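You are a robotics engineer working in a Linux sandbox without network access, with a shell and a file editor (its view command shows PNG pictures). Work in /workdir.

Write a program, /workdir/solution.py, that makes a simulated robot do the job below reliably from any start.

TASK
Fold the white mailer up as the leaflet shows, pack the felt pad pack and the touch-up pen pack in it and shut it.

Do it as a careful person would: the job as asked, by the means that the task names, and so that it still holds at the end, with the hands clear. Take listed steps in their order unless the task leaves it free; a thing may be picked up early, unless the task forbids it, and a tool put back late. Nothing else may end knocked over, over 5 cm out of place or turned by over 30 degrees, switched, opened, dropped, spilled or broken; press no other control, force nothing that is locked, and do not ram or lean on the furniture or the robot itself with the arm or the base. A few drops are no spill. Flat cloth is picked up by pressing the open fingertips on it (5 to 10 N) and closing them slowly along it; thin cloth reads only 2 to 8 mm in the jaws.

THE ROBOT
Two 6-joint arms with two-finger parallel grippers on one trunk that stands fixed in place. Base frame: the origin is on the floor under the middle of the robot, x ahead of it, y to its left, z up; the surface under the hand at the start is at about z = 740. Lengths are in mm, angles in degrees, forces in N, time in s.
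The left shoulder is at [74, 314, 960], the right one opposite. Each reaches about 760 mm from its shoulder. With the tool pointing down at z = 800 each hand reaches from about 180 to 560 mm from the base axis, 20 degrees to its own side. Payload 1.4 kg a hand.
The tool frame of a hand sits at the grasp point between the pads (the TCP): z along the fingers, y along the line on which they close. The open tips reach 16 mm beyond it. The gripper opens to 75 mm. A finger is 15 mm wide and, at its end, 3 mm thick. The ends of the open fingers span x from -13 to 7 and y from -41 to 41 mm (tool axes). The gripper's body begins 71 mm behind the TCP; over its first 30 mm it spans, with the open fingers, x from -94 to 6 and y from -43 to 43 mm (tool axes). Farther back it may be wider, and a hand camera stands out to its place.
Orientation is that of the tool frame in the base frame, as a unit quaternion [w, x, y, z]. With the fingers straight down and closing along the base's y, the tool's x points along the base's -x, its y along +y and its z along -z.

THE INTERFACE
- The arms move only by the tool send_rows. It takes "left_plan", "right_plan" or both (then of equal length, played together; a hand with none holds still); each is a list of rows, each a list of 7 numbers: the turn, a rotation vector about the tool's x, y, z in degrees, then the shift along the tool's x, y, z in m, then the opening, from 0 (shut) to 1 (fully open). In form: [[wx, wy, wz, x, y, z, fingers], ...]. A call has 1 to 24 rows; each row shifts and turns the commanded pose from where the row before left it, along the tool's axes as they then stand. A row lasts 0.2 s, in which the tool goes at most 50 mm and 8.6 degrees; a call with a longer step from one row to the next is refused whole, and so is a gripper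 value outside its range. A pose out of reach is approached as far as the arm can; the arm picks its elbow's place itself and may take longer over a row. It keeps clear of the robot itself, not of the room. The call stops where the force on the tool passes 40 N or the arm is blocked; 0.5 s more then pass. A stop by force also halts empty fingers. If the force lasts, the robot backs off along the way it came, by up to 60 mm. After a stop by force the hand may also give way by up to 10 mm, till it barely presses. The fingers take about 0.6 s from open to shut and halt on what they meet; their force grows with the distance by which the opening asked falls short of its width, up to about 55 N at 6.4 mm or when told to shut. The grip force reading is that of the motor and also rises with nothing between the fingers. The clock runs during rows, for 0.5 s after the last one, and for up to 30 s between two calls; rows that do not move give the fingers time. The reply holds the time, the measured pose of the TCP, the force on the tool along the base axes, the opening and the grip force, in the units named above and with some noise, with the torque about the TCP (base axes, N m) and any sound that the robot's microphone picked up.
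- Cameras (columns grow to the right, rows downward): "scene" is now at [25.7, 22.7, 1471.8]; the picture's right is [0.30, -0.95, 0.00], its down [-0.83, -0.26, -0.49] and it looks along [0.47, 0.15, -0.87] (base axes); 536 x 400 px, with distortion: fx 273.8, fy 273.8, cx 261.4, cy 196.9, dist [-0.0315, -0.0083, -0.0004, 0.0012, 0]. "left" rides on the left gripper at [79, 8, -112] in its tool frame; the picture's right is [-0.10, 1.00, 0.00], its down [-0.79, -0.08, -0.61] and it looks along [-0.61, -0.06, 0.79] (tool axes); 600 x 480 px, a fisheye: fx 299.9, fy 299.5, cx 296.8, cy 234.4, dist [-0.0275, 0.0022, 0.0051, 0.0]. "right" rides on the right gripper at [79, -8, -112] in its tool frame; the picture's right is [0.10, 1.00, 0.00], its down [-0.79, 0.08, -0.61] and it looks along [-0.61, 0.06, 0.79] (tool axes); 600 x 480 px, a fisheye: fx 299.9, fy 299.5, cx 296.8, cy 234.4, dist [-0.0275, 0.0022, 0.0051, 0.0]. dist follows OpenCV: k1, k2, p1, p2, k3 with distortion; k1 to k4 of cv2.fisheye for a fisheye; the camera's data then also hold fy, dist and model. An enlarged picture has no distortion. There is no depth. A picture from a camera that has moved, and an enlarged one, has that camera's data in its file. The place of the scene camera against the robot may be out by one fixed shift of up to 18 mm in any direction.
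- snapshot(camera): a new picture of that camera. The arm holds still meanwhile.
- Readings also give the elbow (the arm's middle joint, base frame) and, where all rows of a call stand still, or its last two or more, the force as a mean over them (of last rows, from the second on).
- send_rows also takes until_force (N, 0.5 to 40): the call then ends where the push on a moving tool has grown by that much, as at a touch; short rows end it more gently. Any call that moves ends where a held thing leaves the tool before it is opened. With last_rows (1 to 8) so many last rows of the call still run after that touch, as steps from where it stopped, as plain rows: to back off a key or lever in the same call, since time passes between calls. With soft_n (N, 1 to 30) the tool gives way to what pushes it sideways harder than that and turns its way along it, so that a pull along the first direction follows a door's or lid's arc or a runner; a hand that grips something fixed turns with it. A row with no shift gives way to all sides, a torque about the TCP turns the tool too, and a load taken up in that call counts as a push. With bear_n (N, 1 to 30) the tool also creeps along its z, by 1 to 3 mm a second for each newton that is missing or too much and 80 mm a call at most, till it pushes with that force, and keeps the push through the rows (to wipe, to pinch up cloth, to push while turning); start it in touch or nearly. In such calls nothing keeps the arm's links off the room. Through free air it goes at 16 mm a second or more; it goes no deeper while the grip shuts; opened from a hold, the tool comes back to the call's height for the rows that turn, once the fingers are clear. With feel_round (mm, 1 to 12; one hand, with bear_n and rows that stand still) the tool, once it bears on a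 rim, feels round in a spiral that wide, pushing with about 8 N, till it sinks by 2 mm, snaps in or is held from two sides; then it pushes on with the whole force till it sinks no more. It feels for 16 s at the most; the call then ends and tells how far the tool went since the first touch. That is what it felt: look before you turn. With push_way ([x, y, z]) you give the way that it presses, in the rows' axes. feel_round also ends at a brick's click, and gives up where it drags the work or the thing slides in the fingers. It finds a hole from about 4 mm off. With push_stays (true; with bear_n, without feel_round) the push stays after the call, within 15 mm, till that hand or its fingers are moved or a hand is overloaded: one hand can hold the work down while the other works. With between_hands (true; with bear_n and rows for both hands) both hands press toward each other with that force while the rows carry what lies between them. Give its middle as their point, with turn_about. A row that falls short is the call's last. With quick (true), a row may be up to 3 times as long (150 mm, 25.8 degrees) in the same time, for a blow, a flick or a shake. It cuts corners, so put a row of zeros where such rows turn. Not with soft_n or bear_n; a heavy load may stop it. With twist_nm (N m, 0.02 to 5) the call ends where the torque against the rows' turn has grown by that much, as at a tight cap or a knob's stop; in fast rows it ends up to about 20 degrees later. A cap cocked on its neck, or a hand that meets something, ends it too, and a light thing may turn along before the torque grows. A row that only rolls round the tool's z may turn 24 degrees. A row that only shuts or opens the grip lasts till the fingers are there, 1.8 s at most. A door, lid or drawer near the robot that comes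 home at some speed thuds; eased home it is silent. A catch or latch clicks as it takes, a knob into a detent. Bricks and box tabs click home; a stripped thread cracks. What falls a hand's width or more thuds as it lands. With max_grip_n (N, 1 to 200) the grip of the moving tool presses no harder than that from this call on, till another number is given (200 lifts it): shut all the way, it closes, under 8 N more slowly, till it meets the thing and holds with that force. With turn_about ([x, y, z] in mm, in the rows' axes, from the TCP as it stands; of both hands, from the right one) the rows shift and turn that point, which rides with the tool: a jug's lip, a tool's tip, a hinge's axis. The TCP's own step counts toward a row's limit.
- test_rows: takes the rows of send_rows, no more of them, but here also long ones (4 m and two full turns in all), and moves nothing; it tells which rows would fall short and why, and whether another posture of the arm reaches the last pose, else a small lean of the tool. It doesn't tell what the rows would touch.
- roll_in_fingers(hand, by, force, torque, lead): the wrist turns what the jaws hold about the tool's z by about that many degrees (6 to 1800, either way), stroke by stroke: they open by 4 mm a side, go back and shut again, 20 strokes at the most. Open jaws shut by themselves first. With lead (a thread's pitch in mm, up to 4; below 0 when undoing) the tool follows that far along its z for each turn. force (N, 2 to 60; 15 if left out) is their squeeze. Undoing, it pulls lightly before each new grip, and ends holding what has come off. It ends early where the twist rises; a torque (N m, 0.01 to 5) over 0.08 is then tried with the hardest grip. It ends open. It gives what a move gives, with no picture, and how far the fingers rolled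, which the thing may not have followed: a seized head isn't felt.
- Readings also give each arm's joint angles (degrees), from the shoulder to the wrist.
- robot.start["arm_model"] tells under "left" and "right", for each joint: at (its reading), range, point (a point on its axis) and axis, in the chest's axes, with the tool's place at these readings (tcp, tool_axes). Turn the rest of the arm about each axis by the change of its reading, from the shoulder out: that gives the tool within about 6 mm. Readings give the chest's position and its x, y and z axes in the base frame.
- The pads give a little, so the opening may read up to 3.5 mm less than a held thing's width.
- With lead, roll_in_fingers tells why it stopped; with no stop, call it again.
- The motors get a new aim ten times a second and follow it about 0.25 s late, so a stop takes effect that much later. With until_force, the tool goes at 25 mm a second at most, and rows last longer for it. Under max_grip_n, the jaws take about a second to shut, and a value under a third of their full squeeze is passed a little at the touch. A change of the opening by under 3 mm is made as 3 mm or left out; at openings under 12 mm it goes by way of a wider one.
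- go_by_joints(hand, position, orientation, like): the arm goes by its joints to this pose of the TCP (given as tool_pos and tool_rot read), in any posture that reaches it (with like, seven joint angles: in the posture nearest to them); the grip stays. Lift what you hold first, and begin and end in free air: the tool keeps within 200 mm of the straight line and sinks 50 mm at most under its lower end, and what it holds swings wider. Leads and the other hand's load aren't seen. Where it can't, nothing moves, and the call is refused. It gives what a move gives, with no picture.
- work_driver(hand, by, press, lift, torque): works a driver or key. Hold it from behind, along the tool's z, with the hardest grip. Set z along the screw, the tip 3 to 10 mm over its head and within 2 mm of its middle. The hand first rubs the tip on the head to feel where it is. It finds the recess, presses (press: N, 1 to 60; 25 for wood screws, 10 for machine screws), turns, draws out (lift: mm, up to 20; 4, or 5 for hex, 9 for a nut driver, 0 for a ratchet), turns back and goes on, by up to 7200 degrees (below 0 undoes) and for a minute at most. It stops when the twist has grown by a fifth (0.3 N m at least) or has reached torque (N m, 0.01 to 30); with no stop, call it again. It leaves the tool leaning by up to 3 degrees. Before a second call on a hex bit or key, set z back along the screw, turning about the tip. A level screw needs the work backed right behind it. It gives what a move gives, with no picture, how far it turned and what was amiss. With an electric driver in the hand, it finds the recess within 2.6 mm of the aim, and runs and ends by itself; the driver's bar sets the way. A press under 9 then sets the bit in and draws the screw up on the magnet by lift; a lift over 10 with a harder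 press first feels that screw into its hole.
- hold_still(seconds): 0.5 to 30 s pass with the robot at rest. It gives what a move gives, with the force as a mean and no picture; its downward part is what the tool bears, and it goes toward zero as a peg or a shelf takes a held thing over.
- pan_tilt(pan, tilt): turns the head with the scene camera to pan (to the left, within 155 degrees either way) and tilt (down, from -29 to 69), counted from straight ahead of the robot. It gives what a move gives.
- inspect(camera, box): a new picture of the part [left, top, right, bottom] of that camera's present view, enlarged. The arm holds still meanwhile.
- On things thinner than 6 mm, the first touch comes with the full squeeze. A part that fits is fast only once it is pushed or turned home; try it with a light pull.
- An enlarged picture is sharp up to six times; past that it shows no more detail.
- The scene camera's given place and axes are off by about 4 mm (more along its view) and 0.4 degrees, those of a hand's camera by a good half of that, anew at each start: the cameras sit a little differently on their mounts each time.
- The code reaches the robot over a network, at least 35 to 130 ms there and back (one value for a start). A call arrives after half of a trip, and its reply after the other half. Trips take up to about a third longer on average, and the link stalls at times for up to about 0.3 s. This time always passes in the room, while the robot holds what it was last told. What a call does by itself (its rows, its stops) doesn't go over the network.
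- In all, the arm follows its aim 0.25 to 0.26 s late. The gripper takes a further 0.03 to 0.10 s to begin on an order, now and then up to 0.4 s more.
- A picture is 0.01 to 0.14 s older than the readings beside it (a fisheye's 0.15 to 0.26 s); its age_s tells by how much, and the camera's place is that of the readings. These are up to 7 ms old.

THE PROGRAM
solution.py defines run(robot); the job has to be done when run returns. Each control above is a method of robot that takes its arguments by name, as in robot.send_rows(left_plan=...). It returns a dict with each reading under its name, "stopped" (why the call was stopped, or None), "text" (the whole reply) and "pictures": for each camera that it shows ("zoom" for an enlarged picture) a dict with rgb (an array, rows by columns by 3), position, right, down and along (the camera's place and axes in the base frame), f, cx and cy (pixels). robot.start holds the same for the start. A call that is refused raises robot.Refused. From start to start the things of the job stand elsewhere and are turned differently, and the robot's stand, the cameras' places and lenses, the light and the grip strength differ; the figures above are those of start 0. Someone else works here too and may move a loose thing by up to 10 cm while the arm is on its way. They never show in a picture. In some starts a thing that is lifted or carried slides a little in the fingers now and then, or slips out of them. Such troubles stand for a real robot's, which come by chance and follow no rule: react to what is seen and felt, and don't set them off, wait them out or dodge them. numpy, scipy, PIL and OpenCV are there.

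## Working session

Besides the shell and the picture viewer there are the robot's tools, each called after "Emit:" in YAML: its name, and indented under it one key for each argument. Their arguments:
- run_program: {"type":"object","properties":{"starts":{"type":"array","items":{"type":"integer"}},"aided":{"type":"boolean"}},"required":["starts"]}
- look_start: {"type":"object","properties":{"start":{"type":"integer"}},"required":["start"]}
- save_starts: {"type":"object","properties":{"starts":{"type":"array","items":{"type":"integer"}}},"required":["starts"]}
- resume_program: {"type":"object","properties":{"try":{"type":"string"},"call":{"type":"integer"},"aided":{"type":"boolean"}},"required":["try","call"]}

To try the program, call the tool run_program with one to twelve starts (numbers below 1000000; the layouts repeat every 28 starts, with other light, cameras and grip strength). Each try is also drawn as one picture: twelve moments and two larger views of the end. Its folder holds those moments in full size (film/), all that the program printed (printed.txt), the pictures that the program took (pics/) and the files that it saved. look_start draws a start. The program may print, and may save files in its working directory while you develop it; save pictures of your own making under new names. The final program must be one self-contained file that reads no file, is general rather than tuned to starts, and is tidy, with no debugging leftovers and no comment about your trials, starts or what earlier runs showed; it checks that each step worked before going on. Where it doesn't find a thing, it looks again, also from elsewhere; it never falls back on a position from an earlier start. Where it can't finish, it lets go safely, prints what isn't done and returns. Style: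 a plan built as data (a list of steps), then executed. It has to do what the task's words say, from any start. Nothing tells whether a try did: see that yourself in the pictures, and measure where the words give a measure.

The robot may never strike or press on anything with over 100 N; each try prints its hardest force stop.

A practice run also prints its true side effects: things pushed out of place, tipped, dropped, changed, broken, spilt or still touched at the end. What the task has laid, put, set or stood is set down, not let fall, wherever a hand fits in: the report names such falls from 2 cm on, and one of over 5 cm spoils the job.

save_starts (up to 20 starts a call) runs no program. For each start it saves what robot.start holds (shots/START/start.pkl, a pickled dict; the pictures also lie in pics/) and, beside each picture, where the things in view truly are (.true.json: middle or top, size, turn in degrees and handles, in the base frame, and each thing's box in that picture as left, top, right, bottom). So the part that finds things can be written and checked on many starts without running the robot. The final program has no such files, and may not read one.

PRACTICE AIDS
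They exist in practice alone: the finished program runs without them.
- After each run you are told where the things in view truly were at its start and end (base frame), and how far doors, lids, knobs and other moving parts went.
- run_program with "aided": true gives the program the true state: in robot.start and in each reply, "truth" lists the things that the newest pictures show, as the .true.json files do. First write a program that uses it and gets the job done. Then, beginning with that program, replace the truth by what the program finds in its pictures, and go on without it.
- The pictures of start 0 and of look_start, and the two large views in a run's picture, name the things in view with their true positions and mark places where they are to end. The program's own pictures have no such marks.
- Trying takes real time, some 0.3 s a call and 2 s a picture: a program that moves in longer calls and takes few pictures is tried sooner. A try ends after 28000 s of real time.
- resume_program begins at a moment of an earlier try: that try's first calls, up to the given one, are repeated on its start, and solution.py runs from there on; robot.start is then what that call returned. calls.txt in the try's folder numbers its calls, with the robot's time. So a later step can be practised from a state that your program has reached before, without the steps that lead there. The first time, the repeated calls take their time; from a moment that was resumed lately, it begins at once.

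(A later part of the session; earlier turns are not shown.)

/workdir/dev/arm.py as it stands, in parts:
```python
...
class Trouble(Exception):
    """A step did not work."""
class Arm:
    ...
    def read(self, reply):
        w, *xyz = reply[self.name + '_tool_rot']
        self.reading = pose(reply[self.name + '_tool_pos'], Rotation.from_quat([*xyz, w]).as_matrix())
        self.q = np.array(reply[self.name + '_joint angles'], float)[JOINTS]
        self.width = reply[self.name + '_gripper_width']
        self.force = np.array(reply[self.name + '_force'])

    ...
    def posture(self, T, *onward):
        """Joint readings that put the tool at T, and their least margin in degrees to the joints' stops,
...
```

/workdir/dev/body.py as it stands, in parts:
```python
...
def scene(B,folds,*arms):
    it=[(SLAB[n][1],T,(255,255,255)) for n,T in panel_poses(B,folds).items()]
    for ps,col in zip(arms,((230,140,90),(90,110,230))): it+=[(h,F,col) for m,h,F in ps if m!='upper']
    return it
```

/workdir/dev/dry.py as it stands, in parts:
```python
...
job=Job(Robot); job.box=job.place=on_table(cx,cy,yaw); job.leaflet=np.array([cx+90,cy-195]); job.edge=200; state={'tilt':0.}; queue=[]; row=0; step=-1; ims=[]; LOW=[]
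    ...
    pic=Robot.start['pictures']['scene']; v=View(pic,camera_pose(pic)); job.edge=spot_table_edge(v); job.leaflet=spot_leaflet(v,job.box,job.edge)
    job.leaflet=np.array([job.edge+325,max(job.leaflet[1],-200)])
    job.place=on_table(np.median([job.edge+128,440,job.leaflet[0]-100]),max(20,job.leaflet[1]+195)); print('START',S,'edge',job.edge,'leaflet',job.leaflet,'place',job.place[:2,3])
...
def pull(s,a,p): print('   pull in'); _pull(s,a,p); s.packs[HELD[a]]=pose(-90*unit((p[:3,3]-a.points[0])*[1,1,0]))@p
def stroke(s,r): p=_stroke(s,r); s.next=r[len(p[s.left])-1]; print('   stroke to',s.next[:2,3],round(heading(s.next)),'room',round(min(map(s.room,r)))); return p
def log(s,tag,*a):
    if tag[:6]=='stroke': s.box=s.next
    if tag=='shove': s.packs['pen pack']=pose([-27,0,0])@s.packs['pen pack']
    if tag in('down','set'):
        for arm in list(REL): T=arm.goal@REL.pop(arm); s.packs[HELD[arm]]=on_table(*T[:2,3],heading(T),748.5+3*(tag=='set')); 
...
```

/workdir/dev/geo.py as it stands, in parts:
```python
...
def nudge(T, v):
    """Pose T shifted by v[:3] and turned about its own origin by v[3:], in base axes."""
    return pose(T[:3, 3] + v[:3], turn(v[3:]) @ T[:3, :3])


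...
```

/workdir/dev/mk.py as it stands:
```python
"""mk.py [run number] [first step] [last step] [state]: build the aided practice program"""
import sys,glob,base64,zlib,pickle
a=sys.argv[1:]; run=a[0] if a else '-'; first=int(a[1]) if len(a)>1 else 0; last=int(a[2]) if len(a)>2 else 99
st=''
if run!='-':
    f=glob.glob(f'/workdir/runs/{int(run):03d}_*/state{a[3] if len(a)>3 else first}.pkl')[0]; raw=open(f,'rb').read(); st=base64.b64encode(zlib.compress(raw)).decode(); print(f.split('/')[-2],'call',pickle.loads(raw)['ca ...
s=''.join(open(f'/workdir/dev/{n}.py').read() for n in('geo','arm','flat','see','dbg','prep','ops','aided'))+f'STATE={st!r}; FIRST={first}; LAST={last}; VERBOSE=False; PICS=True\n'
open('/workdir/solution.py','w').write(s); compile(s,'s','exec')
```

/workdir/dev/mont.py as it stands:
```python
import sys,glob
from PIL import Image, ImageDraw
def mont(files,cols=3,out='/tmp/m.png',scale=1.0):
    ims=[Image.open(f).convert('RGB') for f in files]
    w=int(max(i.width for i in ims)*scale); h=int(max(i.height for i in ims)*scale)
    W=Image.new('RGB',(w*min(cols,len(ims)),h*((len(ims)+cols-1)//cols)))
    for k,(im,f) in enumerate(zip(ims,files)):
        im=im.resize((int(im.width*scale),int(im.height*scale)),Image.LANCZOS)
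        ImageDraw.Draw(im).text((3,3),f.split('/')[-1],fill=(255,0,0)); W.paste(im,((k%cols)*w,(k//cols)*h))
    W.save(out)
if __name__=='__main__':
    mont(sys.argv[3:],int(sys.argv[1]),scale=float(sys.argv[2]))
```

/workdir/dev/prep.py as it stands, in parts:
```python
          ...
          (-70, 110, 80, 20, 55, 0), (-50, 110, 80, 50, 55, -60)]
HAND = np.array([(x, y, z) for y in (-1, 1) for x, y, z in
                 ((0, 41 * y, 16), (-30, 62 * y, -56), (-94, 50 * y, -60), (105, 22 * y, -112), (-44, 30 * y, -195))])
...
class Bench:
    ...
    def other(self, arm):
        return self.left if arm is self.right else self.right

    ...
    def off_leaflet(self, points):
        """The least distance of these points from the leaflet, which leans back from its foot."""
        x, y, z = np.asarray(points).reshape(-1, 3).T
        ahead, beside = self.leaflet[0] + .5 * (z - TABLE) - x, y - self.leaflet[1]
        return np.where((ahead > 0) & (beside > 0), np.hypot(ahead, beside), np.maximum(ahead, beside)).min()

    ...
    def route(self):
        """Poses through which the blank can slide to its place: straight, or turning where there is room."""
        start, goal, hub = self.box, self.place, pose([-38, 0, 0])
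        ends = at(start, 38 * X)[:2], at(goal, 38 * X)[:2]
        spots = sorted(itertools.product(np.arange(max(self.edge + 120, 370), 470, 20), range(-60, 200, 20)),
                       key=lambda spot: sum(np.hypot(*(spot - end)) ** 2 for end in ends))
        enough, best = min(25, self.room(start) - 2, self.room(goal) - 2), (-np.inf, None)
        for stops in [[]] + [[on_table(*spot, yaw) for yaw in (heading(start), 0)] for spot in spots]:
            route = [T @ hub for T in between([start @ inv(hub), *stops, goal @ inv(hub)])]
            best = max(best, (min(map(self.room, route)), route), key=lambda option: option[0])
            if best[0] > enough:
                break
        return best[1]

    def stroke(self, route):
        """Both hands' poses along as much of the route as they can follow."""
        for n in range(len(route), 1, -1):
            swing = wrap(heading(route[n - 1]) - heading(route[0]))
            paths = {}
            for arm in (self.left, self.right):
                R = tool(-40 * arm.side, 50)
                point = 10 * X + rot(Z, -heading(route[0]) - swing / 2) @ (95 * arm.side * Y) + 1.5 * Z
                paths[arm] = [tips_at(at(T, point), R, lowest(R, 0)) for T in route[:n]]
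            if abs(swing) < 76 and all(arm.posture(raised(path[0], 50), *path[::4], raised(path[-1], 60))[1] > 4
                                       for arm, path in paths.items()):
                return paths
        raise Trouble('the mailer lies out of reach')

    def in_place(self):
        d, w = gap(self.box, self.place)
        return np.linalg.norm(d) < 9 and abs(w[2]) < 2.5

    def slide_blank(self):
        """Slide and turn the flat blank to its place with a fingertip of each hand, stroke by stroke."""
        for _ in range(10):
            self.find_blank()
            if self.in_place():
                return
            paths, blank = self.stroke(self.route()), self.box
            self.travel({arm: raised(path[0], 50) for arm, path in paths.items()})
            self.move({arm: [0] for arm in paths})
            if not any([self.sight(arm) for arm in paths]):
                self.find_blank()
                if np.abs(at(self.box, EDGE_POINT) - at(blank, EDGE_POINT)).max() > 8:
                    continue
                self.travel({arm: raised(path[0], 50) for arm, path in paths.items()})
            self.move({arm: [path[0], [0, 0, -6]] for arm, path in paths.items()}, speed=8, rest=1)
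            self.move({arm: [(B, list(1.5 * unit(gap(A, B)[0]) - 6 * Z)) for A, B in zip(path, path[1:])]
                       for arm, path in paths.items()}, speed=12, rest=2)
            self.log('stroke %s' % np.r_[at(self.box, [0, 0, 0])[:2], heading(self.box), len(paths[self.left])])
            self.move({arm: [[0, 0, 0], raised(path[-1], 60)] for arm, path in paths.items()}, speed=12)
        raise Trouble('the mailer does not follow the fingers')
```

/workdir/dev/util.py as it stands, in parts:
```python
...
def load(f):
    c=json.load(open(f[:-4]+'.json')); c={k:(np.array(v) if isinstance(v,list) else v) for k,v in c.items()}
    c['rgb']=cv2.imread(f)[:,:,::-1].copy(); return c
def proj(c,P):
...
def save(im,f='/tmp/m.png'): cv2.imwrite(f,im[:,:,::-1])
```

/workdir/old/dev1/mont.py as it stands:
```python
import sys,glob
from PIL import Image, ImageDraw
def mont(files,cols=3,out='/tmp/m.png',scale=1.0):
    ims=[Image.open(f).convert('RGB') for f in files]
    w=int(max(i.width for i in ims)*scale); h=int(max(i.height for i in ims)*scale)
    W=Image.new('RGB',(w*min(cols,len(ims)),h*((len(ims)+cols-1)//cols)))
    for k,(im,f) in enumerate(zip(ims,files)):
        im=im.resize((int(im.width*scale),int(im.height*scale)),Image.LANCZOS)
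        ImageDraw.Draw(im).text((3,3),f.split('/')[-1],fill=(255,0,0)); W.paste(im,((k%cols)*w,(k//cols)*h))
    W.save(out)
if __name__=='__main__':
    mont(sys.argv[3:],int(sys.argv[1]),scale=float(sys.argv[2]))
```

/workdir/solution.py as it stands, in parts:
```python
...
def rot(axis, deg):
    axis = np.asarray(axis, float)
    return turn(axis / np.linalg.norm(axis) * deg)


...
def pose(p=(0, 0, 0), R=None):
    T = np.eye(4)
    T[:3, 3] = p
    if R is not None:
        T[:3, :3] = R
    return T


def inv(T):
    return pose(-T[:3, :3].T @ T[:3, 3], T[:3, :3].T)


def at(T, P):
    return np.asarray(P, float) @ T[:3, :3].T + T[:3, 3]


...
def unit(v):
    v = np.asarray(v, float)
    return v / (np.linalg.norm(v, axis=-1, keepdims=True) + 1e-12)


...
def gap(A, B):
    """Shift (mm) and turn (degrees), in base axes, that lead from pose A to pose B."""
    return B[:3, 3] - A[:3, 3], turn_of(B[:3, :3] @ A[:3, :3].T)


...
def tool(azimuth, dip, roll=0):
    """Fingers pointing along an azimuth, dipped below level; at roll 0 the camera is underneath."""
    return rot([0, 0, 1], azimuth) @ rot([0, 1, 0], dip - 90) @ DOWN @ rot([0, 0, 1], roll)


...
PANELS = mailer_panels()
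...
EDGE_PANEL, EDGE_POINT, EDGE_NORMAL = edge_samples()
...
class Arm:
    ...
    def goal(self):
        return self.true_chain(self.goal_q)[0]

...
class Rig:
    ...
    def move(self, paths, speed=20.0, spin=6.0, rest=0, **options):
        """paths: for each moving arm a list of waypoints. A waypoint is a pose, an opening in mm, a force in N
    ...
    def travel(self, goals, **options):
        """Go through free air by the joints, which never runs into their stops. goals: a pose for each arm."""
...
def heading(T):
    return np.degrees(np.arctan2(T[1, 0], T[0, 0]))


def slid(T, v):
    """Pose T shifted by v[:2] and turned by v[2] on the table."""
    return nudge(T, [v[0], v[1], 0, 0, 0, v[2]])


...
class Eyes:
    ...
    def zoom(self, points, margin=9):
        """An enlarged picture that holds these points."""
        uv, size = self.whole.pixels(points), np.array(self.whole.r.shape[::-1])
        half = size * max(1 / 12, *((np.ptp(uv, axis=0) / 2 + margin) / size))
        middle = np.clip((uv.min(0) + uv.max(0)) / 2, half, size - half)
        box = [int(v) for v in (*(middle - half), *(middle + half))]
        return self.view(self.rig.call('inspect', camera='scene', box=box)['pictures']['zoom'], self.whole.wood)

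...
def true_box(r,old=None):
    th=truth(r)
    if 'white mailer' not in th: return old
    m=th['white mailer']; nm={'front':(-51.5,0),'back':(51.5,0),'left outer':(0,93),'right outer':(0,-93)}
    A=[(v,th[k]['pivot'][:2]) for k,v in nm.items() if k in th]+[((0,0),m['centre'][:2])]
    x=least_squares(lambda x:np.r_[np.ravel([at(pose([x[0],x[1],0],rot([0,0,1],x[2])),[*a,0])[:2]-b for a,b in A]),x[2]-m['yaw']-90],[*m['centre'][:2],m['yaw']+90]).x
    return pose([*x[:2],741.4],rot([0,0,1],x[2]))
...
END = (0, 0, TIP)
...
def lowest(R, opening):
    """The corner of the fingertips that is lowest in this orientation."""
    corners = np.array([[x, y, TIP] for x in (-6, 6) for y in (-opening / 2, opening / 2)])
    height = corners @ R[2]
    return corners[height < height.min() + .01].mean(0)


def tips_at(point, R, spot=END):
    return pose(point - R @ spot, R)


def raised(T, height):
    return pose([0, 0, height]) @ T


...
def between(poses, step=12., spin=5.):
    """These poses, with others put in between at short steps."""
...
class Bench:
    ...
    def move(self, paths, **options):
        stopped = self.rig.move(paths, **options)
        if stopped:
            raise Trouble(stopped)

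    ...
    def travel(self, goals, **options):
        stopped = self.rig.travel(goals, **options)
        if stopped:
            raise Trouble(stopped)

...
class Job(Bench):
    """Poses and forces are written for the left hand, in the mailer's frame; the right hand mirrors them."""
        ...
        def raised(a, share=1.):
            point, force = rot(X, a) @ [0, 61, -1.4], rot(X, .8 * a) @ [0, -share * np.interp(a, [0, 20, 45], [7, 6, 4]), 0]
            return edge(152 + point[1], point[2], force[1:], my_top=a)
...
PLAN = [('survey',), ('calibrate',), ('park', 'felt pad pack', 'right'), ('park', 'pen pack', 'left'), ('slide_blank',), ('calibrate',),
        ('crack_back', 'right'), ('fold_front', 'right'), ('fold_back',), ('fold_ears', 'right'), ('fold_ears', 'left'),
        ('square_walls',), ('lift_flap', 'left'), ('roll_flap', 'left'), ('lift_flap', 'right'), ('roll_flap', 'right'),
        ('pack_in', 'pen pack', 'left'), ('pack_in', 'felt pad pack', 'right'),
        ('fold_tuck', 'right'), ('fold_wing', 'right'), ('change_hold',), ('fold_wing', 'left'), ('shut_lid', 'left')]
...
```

View /tmp/m.png

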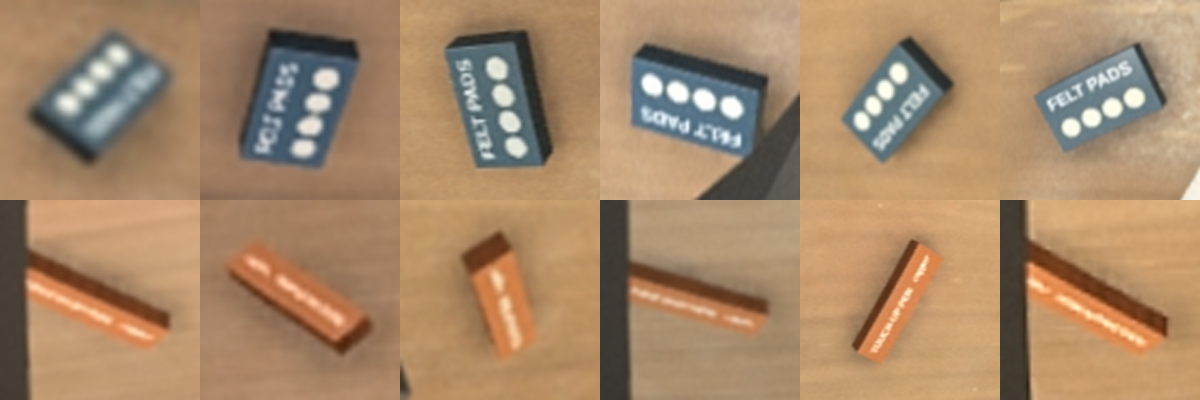

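```bash
cd /workdir/dev; cat > exp.py <<'E'
def experiment(self):
    def box(): 
        self.eyes.zoom(at(self.box,EDGE_POINT)); self.true=true_box(self.rig.reply,self.true); self.box=self.gauge@self.true
    for N,speed,r,dip,turn_,shift in((6,12,95,50,-30,0),(2.5,12,95,50,20,0),(14,12,95,50,-30,0),(6,30,95,50,20,0),(6,12,140,50,-30,0),(6,4,95,50,25,0),(6,12,95,62,-30,0),(6,12,95,50,0,-60),(14,12,95,50,0,60),(2.5,12,95,50,0,-60)):
        B=self.box; mid=np.array([48. if r>100 else 10,0,1.5]); hub=pose(mid*X)
        route=[T@inv(hub) for T in between([B@hub,slid(B@hub,[0,shift,turn_])])]; paths={}
        for arm in(self.left,self.right):
            R=tool(-40*arm.side,dip); d=X if r>100 else rot(Z,-heading(B)-turn_/2)@Y
            paths[arm]=[tips_at(at(T,mid+d*r*arm.side),R,lowest(R,0)) for T in route]
        try:
            self.travel({a:raised(p[0],50) for a,p in paths.items()}); self.move({a:[0] for a in paths})
            self.move({a:[p[0],[0,0,-N]] for a,p in paths.items()},speed=8,rest=1); p0={a:at(a.now,END) for a in paths}
            self.move({a:[(Q,list(1.5*unit(gap(A,Q)[0])-N*Z)) for A,Q in zip(p,p[1:])] for a,p in paths.items()},speed=speed,rest=2)
        except Trouble as e: print(e); continue
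        p1={a:at(a.now,END) for a in paths}; F=[a.force for a in paths]
        self.move({a:[[0,0,0],raised(p[-1],60)] for a,p in paths.items()},speed=12); box()
        print(N,speed,r,dip,turn_,shift,'got',round(heading(self.box)-heading(B)),gap(B@hub,self.box@hub)[0][:2],'slip',*[(at(inv(self.box),p1[a])-at(inv(B),p0[a]))[:2].round() for a in paths],'lag',*[(at(p[-1],END)-p1[a]).round() for a,p in paths.items()])
Job.experiment=experiment; PLAN[FIRST]=('experiment',); LAST=FIRST+1
E
sed -i "s|f'/workdir/runs/{int(run):03d}_\*/state|f'/workdir/runs/0{run.replace(\".\",\"_start\")}{\"\" if \".\" in run else \"_*\"}/state|" mk.py; python mk.py 56.5 4 5 && cat exp.py >> ../solution.py
```

```text
056_start5 call 50
```

Emit:
resume_program:
  try: "056_start5"
  call: 50
  aided: true

```text
start 5: the program ran to its end; ended at 179 s after 58 calls; force stops 1, the hardest at 44 N; side effects: none; picture: runs/057_start5/film.png
truly, at the start (base frame, mm): white mailer middle [447.0, 50.0, 741.0], turned 22.0 degrees; felt pad pack middle [486.0, -395.0, 748.0], turned 175.0 degrees; white mailer inside top [445.0, 53.0, 743.0], turned 22.0 degrees; touch-up pen pack middle [675.0, 276.0, 748.0], turned 46.0 degrees; white mailer tuck flap middle [359.0, 267.0, 741.0], turned to -0.0 degrees (shut 90.0, open 0.0); white mailer lid middle [387.0, 198.0, 741.0], turned to -0.0 degrees (shut 90.0, open 0.0); white mailer left lid wing middle [292.0, 159.0, 741.0], turned to 0.0 degrees (shut 90.0, open 0.0); white mailer right lid wing middle [483.0, 236.0, 741.0], turned to 0.0 degrees (shut 90.0, open 0.0); mailer leaflet middle [674.0, -411.0, 873.0], turned -91.0 degrees
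truly, at the end (base frame, mm): white mailer middle [506.0, -14.0, 742.0], turned 7.0 degrees; felt pad pack middle [486.0, -395.0, 748.0], turned 175.0 degrees; white mailer inside top [505.0, -10.0, 743.0], turned 7.0 degrees; touch-up pen pack middle [421.0, 410.0, 748.0], turned 46.0 degrees; white mailer back wall middle [495.0, 66.0, 741.0], turned to 0.0 degrees (shut 90.0, open 0.0); white mailer front wall middle [516.0, -93.0, 742.0], turned to -0.0 degrees (shut 90.0, open 0.0); white mailer lid middle [485.0, 145.0, 742.0], turned to 0.0 degrees (shut 90.0, open 0.0); white mailer left front ear middle [405.0, -106.0, 742.0], turned to 0.0 degrees (shut 90.0, open 0.0); white mailer left back ear middle [384.0, 50.0, 742.0], turned to 0.5 degrees (shut 90.0, open 0.0); white mailer left lid wing middle [383.0, 132.0, 742.0], turned to 0.3 degrees (shut 90.0, open 0.0); white mailer right back ear middle [607.0, 79.0, 742.0], turned to 0.2 degrees (shut 90.0, open 0.0); white mailer right lid wing middle [587.0, 158.0, 742.0], turned to 0.2 degrees (shut 90.0, open 0.0); white mailer tuck flap middle [476.0, 219.0, 742.0], turned to 0.1 degrees (shut 90.0, open 0.0); white mailer left outer wall middle [384.0, -29.0, 742.0], turned to 0.0 degrees (shut 90.0, open 0.0); white mailer right front ear middle [627.0, -77.0, 742.0], turned to 0.0 degrees (shut 90.0, open 0.0); white mailer right outer wall middle [627.0, 2.0, 742.0], turned to 0.0 degrees (shut 90.0, open 0.0)
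truly, parts that move: white mailer tuck flap turns from 90 (shut) to 0 (open) degrees: -0 at the start, -0 to 0.1 on the way, 0.1 at the end; white mailer lid turns from 90 (shut) to 0 (open) degrees: -0 at the start, -0 to 0.2 on the way, 0 at the end; white mailer left lid wing turns from 90 (shut) to 0 (open) degrees: 0 at the start, 0 to 0.3 on the way, 0.3 at the end; white mailer right lid wing turns from 90 (shut) to 0 (open) degrees: 0 at the start, 0 to 0.2 on the way, 0.2 at the end; white mailer back wall turns from 90 (shut) to 0 (open) degrees: -0 at the start, -0 to -0 on the way, 0 at the end; white mailer left back ear turns from 90 (shut) to 0 (open) degrees: 0 at the start, 0 to 0.5 on the way, 0.5 at the end; white mailer right back ear turns from 90 (shut) to 0 (open) degrees: 0 at the start, 0 to 0.2 on the way, 0.2 at the end; white mailer left front ear turns from 90 (shut) to 0 (open) degrees: -0 at the start, -0 to -0 on the way, 0 at the end
6 12 95 50 -30 0 got -8 [11.3 -8.7] slip [ -4. -17.] [21. 39.] lag [9. 5. 2.] [-3.  3.  1.]
2.5 12 95 50 20 0 got 2 [-15.    0.3] slip [ 2. 12.] [-14. -44.] lag [-3.  1.  0.] [ 0.  3. -0.]
stopped in row 6 (left hand): the force on the tool passed its limit at 44 N (the readings are from after the stop); the commanded pose is now the measured one
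6 30 95 50 20 0 got 3 [10.9  0.3] slip [11. 27.] [  2. -11.] lag [-8. -7.  2.] [15. -3.  3.]
6 12 140 50 -30 0 got -15 [ 21.2 -15. ] slip [ 3. -6.] [17. 49.] lag [14.  3.  3.] [-0.  4.  1.]
6 4 95 50 25 0 got 7 [8.1 8.8] slip [-3. 28.] [ -1. -10.] lag [-9. -7.  2.] [19. -5.  3.]
6 12 95 62 -30 0 got -1 [ 5.3 -1.9] slip [3. 3.] [10. 40.] lag [50. -6.  7.] [-5. -0.  2.]
6 12 95 50 0 -60 got -3 [ 10.9 -40.9] slip [-8.  5.] [-14.   4.] lag [-10. -15.   3.] [ 4. -4.  2.]
14 12 95 50 0 60 got 3 [ 7.9 36.3] slip [14.  0.] [6. 4.] lag [2. 5. 4.] [ 1. 20.  6.]
2.5 12 95 50 0 -60 got -3 [ 10.1 -40.5] slip [-15.   7.] [-18.   5.] lag [-10.  -7.   2.] [ 3. -0.  2.]
end call 108
```

```bash
cd /workdir/dev; cat > exp.py <<'E'
G=np.array([(x,y,1.5) for x in range(-100,260,6) for y in range(-210,211,6) if any(cv2.pointPolygonTest(p[3].astype('f4'),(x,y),False)>=0 for p in PANELS.values())])
G=G[np.linalg.norm(G[:,None,:2]-EDGE_POINT[:,:2],axis=2).min(1)>17]
def experiment(self):
    def box(): 
        self.eyes.zoom(at(self.box,EDGE_POINT)); self.true=true_box(self.rig.reply,self.true); self.box=self.gauge@self.true
    for N,ff,az,dip,turn_,shift in((5,.5,90,50,-40,(0,0)),(5,.5,90,50,40,(0,0)),(2.5,.5,90,50,-40,(0,0)),(9,.5,90,50,40,(0,0)),(5,.5,70,50,-40,(0,0)),(5,.2,90,50,-40,(0,0)),(5,.8,90,50,-30,(0,0)),(5,.5,90,50,0,(-50,0)),(5,.5,90,50,0,(0,60)),(5,.5,90,50,0,(40,-60))):
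        B=self.box; hub=pose(38*X); goal=slid(B@hub,[*shift,turn_]); goal[:2,3]=[450,60] if turn_ else goal[:2,3]
        route=[T@inv(hub) for T in between([B@hub,goal])]; paths={}; P=at(route[len(route)//2],G)
        for arm in(self.left,self.right):
            R=tool(-az*arm.side,dip); g=G[np.argmax(arm.side*P[:,1]-.8*np.abs(P[:,0]-440))]
            paths[arm]=[tips_at(at(T,g),R,lowest(R,0)) for T in route]
        try:
            self.travel({a:raised(p[0],50) for a,p in paths.items()}); self.move({a:[0] for a in paths})
            self.move({a:[p[0],[0,0,-N]] for a,p in paths.items()},speed=8,rest=1); p0={a:at(a.now,END) for a in paths}
            self.move({a:[(Q,list(ff*N*unit(gap(A,Q)[0])-N*Z)) for A,Q in zip(p,p[1:])] for a,p in paths.items()},speed=12,rest=2)
        except Trouble as e: print(str(e)[:60]); self.move({a:[raised(a.goal,60)] for a in paths}); box(); continue
        p1={a:at(a.now,END) for a in paths}
        self.move({a:[[0,0,0],raised(p[-1],60)] for a,p in paths.items()},speed=12); box()
        print(N,ff,az,turn_,shift,'got',round(heading(self.box)-heading(B)),gap(goal,self.box@hub)[0][:2].round(),'at',*[at(inv(B),p0[a])[:2].round() for a in paths],'slip',*[(at(inv(self.box),p1[a])-at(inv(B),p0[a]))[:2].round() for a in paths],'lag',*[(at(p[-1],END)-p1[a])[:2].round() for a,p in paths.items()])
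Job.experiment=experiment; PLAN[FIRST]=('experiment',); LAST=FIRST+1
E
python mk.py 56.5 4 5 && cat exp.py >> ../solution.py
```

```text
056_start5 call 50
```

Emit:
resume_program:
  try: "056_start5"
  call: 50
  aided: true

```text
start 5: the program ran to its end; ended at 202 s after 60 calls; force stops 0; side effects: none; picture: runs/058_start5/film.png
truly, at the start (base frame, mm): white mailer middle [447.0, 50.0, 741.0], turned 22.0 degrees; felt pad pack middle [486.0, -395.0, 748.0], turned 175.0 degrees; white mailer inside top [445.0, 53.0, 743.0], turned 22.0 degrees; touch-up pen pack middle [675.0, 276.0, 748.0], turned 46.0 degrees; white mailer tuck flap middle [359.0, 267.0, 741.0], turned to -0.0 degrees (shut 90.0, open 0.0); white mailer lid middle [387.0, 198.0, 741.0], turned to -0.0 degrees (shut 90.0, open 0.0); white mailer left lid wing middle [292.0, 159.0, 741.0], turned to 0.0 degrees (shut 90.0, open 0.0); white mailer right lid wing middle [483.0, 236.0, 741.0], turned to 0.0 degrees (shut 90.0, open 0.0); mailer leaflet middle [674.0, -411.0, 873.0], turned -91.0 degrees
truly, at the end (base frame, mm): white mailer middle [415.0, -1.0, 742.0], turned 12.0 degrees; felt pad pack middle [486.0, -395.0, 748.0], turned 175.0 degrees; white mailer inside top [414.0, 3.0, 743.0], turned 12.0 degrees; touch-up pen pack middle [421.0, 410.0, 748.0], turned 46.0 degrees; white mailer front wall middle [432.0, -80.0, 742.0], turned to -0.0 degrees (shut 90.0, open 0.0); white mailer tuck flap middle [365.0, 228.0, 741.0], turned to 0.0 degrees (shut 90.0, open 0.0); white mailer right lid wing middle [481.0, 177.0, 742.0], turned to 0.0 degrees (shut 90.0, open 0.0); white mailer right front ear middle [541.0, -55.0, 742.0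], turned to 0.0 degrees (shut 90.0, open 0.0); white mailer lid middle [381.0, 154.0, 742.0], turned to 0.0 degrees (shut 90.0, open 0.0); white mailer left front ear middle [322.0, -103.0, 742.0], turned to 0.0 degrees (shut 90.0, open 0.0); white mailer right outer wall middle [534.0, 25.0, 742.0], turned to -0.0 degrees (shut 90.0, open 0.0); white mailer right back ear middle [508.0, 100.0, 742.0], turned to 0.0 degrees (shut 90.0, open 0.0); white mailer back wall middle [397.0, 78.0, 742.0], turned to 0.0 degrees (shut 90.0, open 0.0); white mailer right wall top middle [566.0, 32.0, 742.0], turned to -0.0 degrees (shut 90.0, open 0.0); white mailer left outer wall middle [295.0, -27.0, 741.0], turned to -0.0 degrees (shut 90.0, open 0.0); white mailer left lid wing middle [280.0, 133.0, 742.0], turned to 0.0 degrees (shut 90.0, open 0.0)
truly, parts that move: white mailer tuck flap turns from 90 (shut) to 0 (open) degrees: -0 at the start, -0 to -0 on the way, 0 at the end; white mailer lid turns from 90 (shut) to 0 (open) degrees: -0 at the start, -0 to -0 on the way, 0 at the end; white mailer left lid wing turns from 90 (shut) to 0 (open) degrees: 0 at the start, 0 to 0 on the way, 0 at the end; white mailer right lid wing turns from 90 (shut) to 0 (open) degrees: 0 at the start, 0 to 0 on the way, 0 at the end; white mailer back wall turns from 90 (shut) to 0 (open) degrees: -0 at the start, -0 to -0 on the way, 0 at the end; white mailer left back ear turns from 90 (shut) to 0 (open) degrees: 0 at the start, 0 to 0 on the way, 0 at the end; white mailer right back ear turns from 90 (shut) to 0 (open) degrees: 0 at the start, 0 to 0 on the way, 0 at the end; white mailer left front ear turns from 90 (shut) to 0 (open) degrees: -0 at the start, -0 to -0 on the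 way, 0 at the end
5 0.5 90 -40 (0, 0) got -17 [-28.  12.] at [240.   0.] [-78.   1.] slip [ -32. -116.] [-4. 18.] lag [-10.  -2.] [-0. -0.]
5 0.5 90 40 (0, 0) got 22 [-33.  -8.] at [232. -61.] [-85.  62.] slip [ 0. 33.] [-23. -83.] lag [-2.  1.] [-5.  3.]
2.5 0.5 90 -40 (0, 0) got -9 [-44.  -1.] at [238. -17.] [-79.   7.] slip [ -52. -149.] [ 8. 17.] lag [-5. -0.] [-0.  1.]
9 0.5 90 40 (0, 0) got 24 [-35.  -9.] at [ 168. -106.] [-86. 111.] slip [4. 8.] [-33. -56.] lag [-5.  1.] [22. 10.]
5 0.5 70 -40 (0, 0) got -10 [-51.  -0.] at [233. -58.] [-86.  38.] slip [ -84. -143.] [8. 9.] lag [-6. -4.] [-1.  2.]
5 0.2 90 -40 (0, 0) got -11 [-47.  -4.] at [239. -39.] [-79.   8.] slip [ -49. -129.] [3. 7.] lag [15. -5.] [-3.  3.]
5 0.8 90 -30 (0, 0) got -7 [-45.   0.] at [237. -29.] [-80.   0.] slip [ -36. -136.] [3. 6.] lag [-15.  -4.] [ 5. -1.]
5 0.5 90 0 (-50, 0) got 0 [22. -1.] at [232. -60.] [-86. -35.] slip [3. 7.] [ 6. 18.] lag [-14.  -1.] [-3.  2.]
5 0.5 90 0 (0, 60) got 0 [  1. -24.] at [231. -60.] [-87. -35.] slip [27. -5.] [25. -3.] lag [-1. -4.] [2. 2.]
5 0.5 90 0 (40, -60) got -1 [-17.  14.] at [232. -62.] [-82. -10.] slip [-14.  -7.] [-20. -18.] lag [ 2. -3.] [-1.  7.]
end call 110
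```

```bash
cd /workdir/dev; python - <<'E'
s=open('prep.py').read()
s=s.replace("HAND = np.array(","""# Pairs of opposite notches in the blank's outline: where a fingertip sits in each, and the way out of it.
NOTCHES = [[(x, s * y, u, s * v) for x, y, u, v in pair] for s in (1, -1) for pair in (
    ((-57.5, 140.5, -.7, .7), (57.5, -140.5, .7, -.7)), ((112, 101, .2, 1), (112, -101, .2, -1)),
    ((-57.5, 140.5, -.7, .7), (207, -82, .6, -.8)), ((-102, 0, -1, 0), (207, -82, .6, -.8)))]
HAND = np.array(""")
i=s.index("    def stroke(self"); j=s.index("    def in_place")
s=s[:i]+'''    def stroke(self, route):
        """Both hands' poses into two notches of the blank, and along as much of the route as they can follow."""
        pairs = [np.array(pair)[::order] for pair in NOTCHES for order in (1, -1)]
        for n in range(len(route), 1, -1):
            def skew(pair):
                return max(-unit(T[:2, :2] @ (pair[0] - pair[1])[:2])[1] for T in route[:n])
            for pair in sorted((pair for pair in pairs if skew(pair) < -.72), key=skew):
                paths = {}
                for arm, (x, y, u, v) in zip((self.left, self.right), pair):
                    R = tool(-85 * arm.side, 48)
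                    points = [at(route[0], [x + 16 * u, y + 16 * v, -1.4])] + [at(T, [x, y, -1.4]) for T in route[:n]]
                    paths[arm] = [tips_at(point, R, lowest(R, 0)) for point in points]
                if all(min(T[0, 3] for T in path) > self.edge + 15 and self.off_leaflet([at(T, HAND) for T in path]) > 10
                       and arm.posture(raised(path[0], 50), *path[::4], raised(path[-1], 60))[1] > 4
                       for arm, path in paths.items()):
                    return paths
        raise Trouble('the mailer lies out of reach')

'''+s[j:]
i=s.index("            self.move({arm: [path[0], [0, 0, -6]]"); j=s.index("        raise Trouble('the mailer does not follow")
s=s[:i]+'''            inward = {arm: unit(gap(path[1], paths[self.other(arm)][1])[0]) for arm, path in paths.items()}
            self.move({arm: [raised(path[0], 8), (path[0], [0, 0, -2])] for arm, path in paths.items()}, speed=8, rest=1)
            self.move({arm: [(path[1], list(1.5 * inward[arm] - 2 * Z))] for arm, path in paths.items()}, speed=4)
            self.log('in')
            self.move({arm: [(B, list(1.5 * unit(gap(A, B)[0]) + unit(gap(B, C)[0]) - 2 * Z))
                             for A, B, C in zip(path[1:], path[2:], paths[self.other(arm)][2:])]
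                       for arm, path in paths.items()}, speed=10, rest=2)
            self.log('stroke %s' % np.r_[at(self.box, [0, 0, 0])[:2], heading(self.box), len(paths[self.left])])
            self.move({arm: [([0, 0, 0], nudge(path[-1], [0, 3 * arm.side, 6, 0, 0, 0])), raised(path[-1], 60)] for arm, path in paths.items()}, speed=12)
'''+s[j:]
s=s.replace("with a fingertip of each hand, stroke","between a fingertip of each hand, stroke")
open('prep.py','w').write(s)
s=open('dry.py').read()
s=s.replace("r[len(p[s.left])-1]","r[len(p[s.left])-2]").replace("    job.leaflet=np.array([job.edge+325,max(job.leaflet[1],-200)])","    job.leaflet=np.array([job.edge+300,-130 if job.leaflet is None or S=='10' else max(job.leaflet[1],-200)])")
open('dry.py','w').write(s)
E
(for s in 0 1 2 3 4 5 6; do python dry.py 2 4 s:$s l:2; done > /tmp/a.txt 2>&1 &  for s in 7 8 9 10 11 12 13; do python dry.py 2 4 s:$s l:2; done > /tmp/b.txt 2>&1; wait); cat /tmp/a.txt /tmp/b.txt | grep -v 'parked.*True' | tr -s ' ' | sed 's/stroke to//' | tr '\n' ';' | sed 's/START/\n/g' | cut -c1-300; echo; ls ../runs/056_start10/pics | head -5 | tr '\n' ' '
```

```text
 0 edge 310.0 leaflet [ 610. -119.] place [440. 76.];  [440. 76.] 0 room 65;
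 1 edge 302.0 leaflet [ 602. -200.] place [440. 20.];  [461. 78.] -89 room 50;  [440. 49.] -34 room 37;  [440. 20.] 0 room 48;
 2 edge 246.0 leaflet [ 546. -200.] place [440. 20.];  [442. 67.] -44 room 30; p303 rows 235-266: Rm5/leaflet:1@264 ;  [440. 20.] 0 room 41;
 3 edge 260.0 leaflet [ 560. -130.] place [440. 65.];  [440. 65.] 0 room -20;
 4 edge 196.0 leaflet [ 496. -130.] place [396. 65.];  [354. 66.] 64 room 34;  [353. 93.] 10 room 26;  [396. 65.] 0 room 54;
 5 edge 304.0 leaflet [ 604. -191.] place [440. 20.]; pull in;  [435. 23.] 63 room 47;  [440. 20.] 0 room 54;
 6 edge 302.0 leaflet [ 602. -200.] place [440. 20.];  [440. 20.] 0 room 72;
 7 edge 310.0 leaflet [ 610. -200.] place [440. 20.];  [461. 84.] -74 room 45;  [441. 45.] -25 room 45;  [440. 20.] 0 room 70;
 8 edge 262.0 leaflet [ 562. -130.] place [440. 65.];  [440. 65.] 0 room -9;
 9 edge 262.0 leaflet [ 562. -200.] place [440. 20.];  [413. 7.] 64 room 36;  [440. 20.] 0 room 36;
 10 edge 198.0 leaflet [ 498. -130.] place [398. 65.];  [359. 121.] -34 room 27;  [398. 65.] 0 room 45;
 11 edge 240.0 leaflet [ 540. -200.] place [440. 20.];  [440. 20.] 0 room 27;
 12 edge 248.0 leaflet [ 548. -200.] place [440. 20.];  [440. 20.] 0 room 59;
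 13 edge 268.0 leaflet [ 568. -199.] place [440. 20.];  [440. 20.] 0 room 70;

000_left.json 000_left.png 000_right.json 000_right.png 000_scene.json 
```

```bash
cd /workdir/dev; python - <<'E'
import glob,util,numpy as np,cv2
ims=[]
for s,e,l in((5,302,(586,-191)),(10,198,(544,-107))):
    f=sorted(glob.glob(f'../runs/056_start{s}/pics/*scene.png'))[2]; c=util.load(f); im=c['rgb'].copy()
    for P,col in(([l[0],l[1],740],(255,0,0)),([e,0,740],(0,255,0)),([e,300,740],(0,255,0))): cv2.circle(im,tuple(int(v) for v in util.proj(c,P)),2,col,-1)
    ims.append(im)
util.save(np.hstack(ims))
E
python mk.py
```

```text
(no output)
```

View /tmp/m.png

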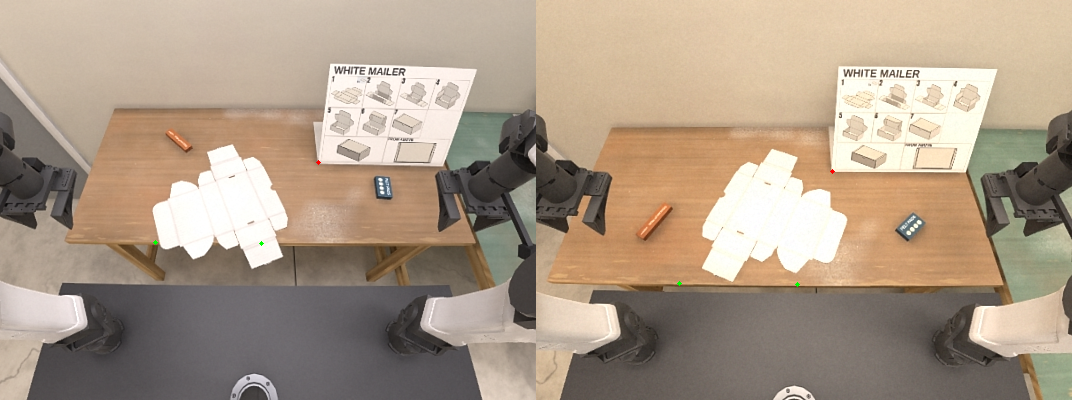

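Emit:
run_program:
  starts: [10]
  aided: true

```text
start 10: the program ran to its end; ended at 72 s after 54 calls; force stops 1, the hardest at 41 N; side effects: none; picture: runs/059_start10/film.png
truly, at the start (base frame, mm): white mailer middle [428.0, 120.0, 741.0], turned 158.0 degrees; felt pad pack middle [365.0, -318.0, 748.0], turned -48.0 degrees; white mailer inside top [426.0, 116.0, 743.0], turned 158.0 degrees; touch-up pen pack middle [378.0, 398.0, 748.0], turned 151.0 degrees; white mailer tuck flap middle [339.0, -97.0, 741.0], turned to -0.0 degrees (shut 90.0, open 0.0); white mailer lid middle [367.0, -27.0, 741.0], turned to -0.0 degrees (shut 90.0, open 0.0); white mailer right lid wing middle [272.0, 12.0, 741.0], turned to 0.0 degrees (shut 90.0, open 0.0); white mailer left lid wing middle [462.0, -67.0, 741.0], turned to 0.0 degrees (shut 90.0, open 0.0); white mailer right front ear middle [354.0, 236.0, 741.0], turned to -0.0 degrees (shut 90.0, open 0.0); white mailer back wall middle [397.0, 46.0, 741.0], turned to -0.0 degrees (shut 90.0, open 0.0); white mailer right outer wall middle [315.0, 167.0, 741.0], turned to -0.0 degrees (shut 90.0, open 0.0); white mailer right wall top middle [285.0, 179.0, 741.0], turned to -0.0 degrees (shut 90.0, open 0.0); white mailer right inner wall middle [256.0, 191.0, 741.0], turned to -0.0 degrees (shut 90.0, open 0.0); white mailer right back ear middle [294.0, 90.0, 741.0], turned to 0.0 degrees (shut 90.0, open 0.0); white mailer front wall middle [458.0, 194.0, 741.0], turned to 0.0 degrees (shut 90.0, open 0.0); white mailer left back ear middle [502.0, 4.0, 741.0], turned to 0.0 degrees (shut 90.0, open 0.0)
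truly, at the end (base frame, mm): white mailer middle [428.0, 120.0, 741.0], turned 158.0 degrees; felt pad pack middle [365.0, -318.0, 748.0], turned -48.0 degrees; white mailer inside top [426.0, 116.0, 743.0], turned 158.0 degrees; touch-up pen pack middle [427.0, 481.0, 748.0], turned 151.0 degrees; white mailer front wall middle [458.0, 194.0, 741.0], turned to 0.0 degrees (shut 90.0, open 0.0); white mailer right lid wing middle [272.0, 12.0, 741.0], turned to 0.0 degrees (shut 90.0, open 0.0); white mailer tuck flap middle [339.0, -97.0, 741.0], turned to -0.0 degrees (shut 90.0, open 0.0); white mailer right front ear middle [354.0, 236.0, 741.0], turned to -0.0 degrees (shut 90.0, open 0.0); white mailer lid middle [367.0, -27.0, 741.0], turned to -0.0 degrees (shut 90.0, open 0.0); white mailer left front ear middle [562.0, 150.0, 741.0], turned to -0.0 degrees (shut 90.0, open 0.0); white mailer right back ear middle [294.0, 90.0, 741.0], turned to 0.0 degrees (shut 90.0, open 0.0); white mailer right outer wall middle [315.0, 167.0, 741.0], turned to -0.0 degrees (shut 90.0, open 0.0); white mailer left outer wall middle [541.0, 74.0, 741.0], turned to -0.0 degrees (shut 90.0, open 0.0); white mailer back wall middle [397.0, 46.0, 741.0], turned to -0.0 degrees (shut 90.0, open 0.0); white mailer right wall top middle [285.0, 179.0, 741.0], turned to -0.0 degrees (shut 90.0, open 0.0); white mailer left wall top middle [571.0, 61.0, 741.0], turned to -0.0 degrees (shut 90.0, open 0.0)
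truly, parts that move: white mailer tuck flap turns from 90 (shut) to 0 (open) degrees: -0 at the start, -0 to -0 on the way, -0 at the end; white mailer lid turns from 90 (shut) to 0 (open) degrees: -0 at the start, -0 to -0 on the way, -0 at the end; white mailer right lid wing turns from 90 (shut) to 0 (open) degrees: 0 at the start, 0 to 0 on the way, 0 at the end; white mailer left lid wing turns from 90 (shut) to 0 (open) degrees: 0 at the start, 0 to 0 on the way, 0 at the end; white mailer right front ear turns from 90 (shut) to 0 (open) degrees: -0 at the start, -0 to -0 on the way, -0 at the end; white mailer back wall turns from 90 (shut) to 0 (open) degrees: -0 at the start, -0 to -0 on the way, -0 at the end; white mailer right outer wall turns from 90 (shut) to 0 (open) degrees: -0 at the start, -0 to -0 on the way, -0 at the end; white mailer right wall top turns from 90 (shut) to 0 (open) degrees: -0 at the start, -0 to -0 on the way, -0 at the end
TROUBLE 4 slide_blank stopped in row 4 (right hand): the force on the tool passed its limit at 41 N (the readings are from after the stop); the commanded pose is now the measured one
end call 54
```

```bash
cd /workdir/runs/059_start10; tail -9 log.txt | cut -c1-200; tail -5 calls.txt | cut -c1-700; ls pics | tail -3
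```

```text
  39 gripped:  | l[-236 -147    4]w27
  41 down:  | l[-333 -134    4]w27
== 4 slide_blank [] call 45
  blank [417.2 124.6] -112.6 off [-10.8   4.2   0. ] -0.1
  sight left True [-0.8  0.6  0.5] [-0.1 -0.1  0.1]
  sight right True [-0.4 -0.9  0.4] [-0.2  0.  -0.1]
    53 {'stops so far': '1, the hardest at 41 N', 'stopped in row 4 (right hand)': 'the force on the tool passed its limit at 41 N (the readings are from after the '} stopped in row 4 (right hand): th
TROUBLE stopped in row 4 (right hand): the force on the tool passed its limit at 41 N (the readings are from after the stop); the commanded pose is now the measured one
  54 end:  | l[-111    1    2]w0 r[ 217 -103    4]w0
50 67.3 s snapshot
51 67.6 s snapshot
52 70.0 s send_rows
53 71.5 s send_rows
54 71.6 s inspect
061_right.png
065_zoom.json
065_zoom.png
```

```bash
cd /workdir/dev; python - <<'E'
s=open('prep.py').read()
s=s.replace("min(T[0, 3] for T in path) > self.edge + 15 and","min(T[0, 3] for T in path) > max(self.edge + 15, 315) and")
s=s.replace("np.arange(max(self.edge + 120, 370), 470, 20)","np.arange(max(self.edge + 120, 400), 470, 20)")
open('prep.py','w').write(s)
E
(for s in 1 2 4 ; do python dry.py 2 4 s:$s l:2; done > /tmp/a.txt 2>&1 &  for s in 5 7 8 9 10; do python dry.py 2 4 s:$s l:2; done > /tmp/b.txt 2>&1; wait); cat /tmp/a.txt /tmp/b.txt | grep -v 'parked.*True' | tr -s ' ' | sed 's/stroke to//' | tr '\n' ';' | sed 's/START/\n/g' | cut -c1-300; echo; python mk.py 59 4
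```

```text
 1 edge 302.0 leaflet [ 602. -200.] place [440. 20.];  [461. 78.] -89 room 50;  [440. 49.] -34 room 37;  [440. 20.] 0 room 48;
 2 edge 246.0 leaflet [ 546. -200.] place [440. 20.];  [462. 102.] -93 room 30;  [442. 67.] -44 room 30; p303 rows 278-299: Rm5/leaflet:1@297 ;  [440. 20.] 0 room 41;
 4 edge 196.0 leaflet [ 496. -130.] place [396. 65.];  [384. 86.] 64 room 41;  [393. 93.] 45 room 34;  [396. 65.] 0 room 34;
 5 edge 304.0 leaflet [ 604. -191.] place [440. 20.]; pull in;  [435. 23.] 63 room 47;  [440. 20.] 0 room 54;
 7 edge 310.0 leaflet [ 610. -200.] place [440. 20.];  [461. 84.] -74 room 45;  [441. 45.] -25 room 45;  [440. 20.] 0 room 70;
 8 edge 262.0 leaflet [ 562. -130.] place [440. 65.];  [440. 65.] 0 room -9;
 9 edge 262.0 leaflet [ 562. -200.] place [440. 20.];  [413. 7.] 64 room 36;  [427. 14.] 20 room 36;  [440. 20.] 0 room 36;
 10 edge 198.0 leaflet [ 498. -130.] place [398. 65.];  [425. 158.] -97 room 33;  [425. 158.] -97 room 33; p300 rows 142-149: Rbody/leaflet:2@148 ;  [425. 158.] -97 room 33; p300 rows 165-172: Rbody/leaflet:2@171 ;  [425. 158.] -97 room 33; p300 rows 188-195: Rbody/leaflet:2@194 ;  [425. 158.] -97 r

059_start10 call 45
```

Emit:
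resume_program:
  try: "059_start10"
  call: 45
  aided: true

```text
start 10: the program ran to its end; ended at 72 s after 10 calls; force stops 1, the hardest at 44 N; side effects: none; picture: runs/060_start10/film.png
truly, at the start (base frame, mm): white mailer middle [428.0, 120.0, 741.0], turned 158.0 degrees; felt pad pack middle [365.0, -318.0, 748.0], turned -48.0 degrees; white mailer inside top [426.0, 116.0, 743.0], turned 158.0 degrees; touch-up pen pack middle [378.0, 398.0, 748.0], turned 151.0 degrees; white mailer tuck flap middle [339.0, -97.0, 741.0], turned to -0.0 degrees (shut 90.0, open 0.0); white mailer lid middle [367.0, -27.0, 741.0], turned to -0.0 degrees (shut 90.0, open 0.0); white mailer right lid wing middle [272.0, 12.0, 741.0], turned to 0.0 degrees (shut 90.0, open 0.0); white mailer left lid wing middle [462.0, -67.0, 741.0], turned to 0.0 degrees (shut 90.0, open 0.0); white mailer right front ear middle [354.0, 236.0, 741.0], turned to -0.0 degrees (shut 90.0, open 0.0); white mailer back wall middle [397.0, 46.0, 741.0], turned to -0.0 degrees (shut 90.0, open 0.0); white mailer right outer wall middle [315.0, 167.0, 741.0], turned to -0.0 degrees (shut 90.0, open 0.0); white mailer right wall top middle [285.0, 179.0, 741.0], turned to -0.0 degrees (shut 90.0, open 0.0); white mailer right inner wall middle [256.0, 191.0, 741.0], turned to -0.0 degrees (shut 90.0, open 0.0); white mailer right back ear middle [294.0, 90.0, 741.0], turned to 0.0 degrees (shut 90.0, open 0.0); white mailer front wall middle [458.0, 194.0, 741.0], turned to 0.0 degrees (shut 90.0, open 0.0); white mailer left back ear middle [502.0, 4.0, 741.0], turned to 0.0 degrees (shut 90.0, open 0.0)
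truly, at the end (base frame, mm): white mailer middle [428.0, 120.0, 741.0], turned 158.0 degrees; felt pad pack middle [365.0, -318.0, 748.0], turned -48.0 degrees; white mailer inside top [426.0, 116.0, 743.0], turned 158.0 degrees; touch-up pen pack middle [427.0, 481.0, 748.0], turned 151.0 degrees; white mailer front wall middle [458.0, 194.0, 741.0], turned to 0.0 degrees (shut 90.0, open 0.0); white mailer left lid wing middle [462.0, -67.0, 741.0], turned to 0.0 degrees (shut 90.0, open 0.0); white mailer tuck flap middle [339.0, -97.0, 741.0], turned to -0.0 degrees (shut 90.0, open 0.0); white mailer lid middle [367.0, -27.0, 741.0], turned to -0.0 degrees (shut 90.0, open 0.0); white mailer left front ear middle [562.0, 150.0, 741.0], turned to -0.0 degrees (shut 90.0, open 0.0); white mailer right front ear middle [354.0, 236.0, 741.0], turned to -0.0 degrees (shut 90.0, open 0.0); white mailer left back ear middle [502.0, 4.0, 741.0], turned to 0.0 degrees (shut 90.0, open 0.0); white mailer back wall middle [397.0, 46.0, 741.0], turned to -0.0 degrees (shut 90.0, open 0.0); white mailer left outer wall middle [541.0, 74.0, 741.0], turned to -0.0 degrees (shut 90.0, open 0.0); white mailer right outer wall middle [315.0, 167.0, 741.0], turned to -0.0 degrees (shut 90.0, open 0.0); white mailer left wall top middle [571.0, 61.0, 741.0], turned to -0.0 degrees (shut 90.0, open 0.0); white mailer right lid wing middle [272.0, 12.0, 741.0], turned to 0.0 degrees (shut 90.0, open 0.0)
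truly, parts that move: white mailer tuck flap turns from 90 (shut) to 0 (open) degrees: -0 at the start, -0 to -0 on the way, -0 at the end; white mailer lid turns from 90 (shut) to 0 (open) degrees: -0 at the start, -0 to -0 on the way, -0 at the end; white mailer right lid wing turns from 90 (shut) to 0 (open) degrees: 0 at the start, 0 to 0 on the way, 0 at the end; white mailer left lid wing turns from 90 (shut) to 0 (open) degrees: 0 at the start, 0 to 0 on the way, 0 at the end; white mailer right front ear turns from 90 (shut) to 0 (open) degrees: -0 at the start, -0 to -0 on the way, -0 at the end; white mailer back wall turns from 90 (shut) to 0 (open) degrees: -0 at the start, -0 to -0 on the way, -0 at the end; white mailer right outer wall turns from 90 (shut) to 0 (open) degrees: -0 at the start, -0 to -0 on the way, -0 at the end; white mailer right wall top turns from 90 (shut) to 0 (open) degrees: -0 at the start, -0 to -0 on the way, -0 at the end
TROUBLE 4 slide_blank stopped in row 6 (right hand): the force on the tool passed its limit at 44 N (the readings are from after the stop); the commanded pose is now the measured one
end call 55
```

```bash
cd /workdir/runs/060_start10; tail -7 log.txt | cut -c1-140; tail -4 calls.txt; ls film; cd ../../dev; python mont.py 2 1 $(ls ../runs/060_start10/pics/*zoom.png | tail -1) $(ls ../runs/060_start10/film/* | tail -1)
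```

```text
  blank [417.2 124.6] -112.6 off [-10.8   4.2   0. ] -0.1
  sight left True [-1.1  0.9  0.2] [-0.  -0.1  0.2]
  sight right True [-1.6 -0.2  0.7] [ 0.2  0.2 -0.3]
  53 in: @428,120,741 y248 t0 | l[-105    3    1]w0 r[213  88   2]w0
    54 {'stopped in row 6 (right hand)': 'the force on the tool passed its limit at 44 N (the readings are from after the ', 'stops so far':
TROUBLE stopped in row 6 (right hand): the force on the tool passed its limit at 44 N (the readings are from after the stop); the commanded 
  55 end:  | l[-122    6    2]w0 r[215  86   1]w0
52 68.7 s send_rows
53 70.0 s send_rows
54 71.7 s send_rows
55 71.8 s inspect
00_0s.png
01_6s.png
02_20s.png
03_25s.png
04_30s.png
05_41s.png
06_48s.png
07_60s.png
08_60s.png
09_60s.png
10_72s.png
11_72s.png
```

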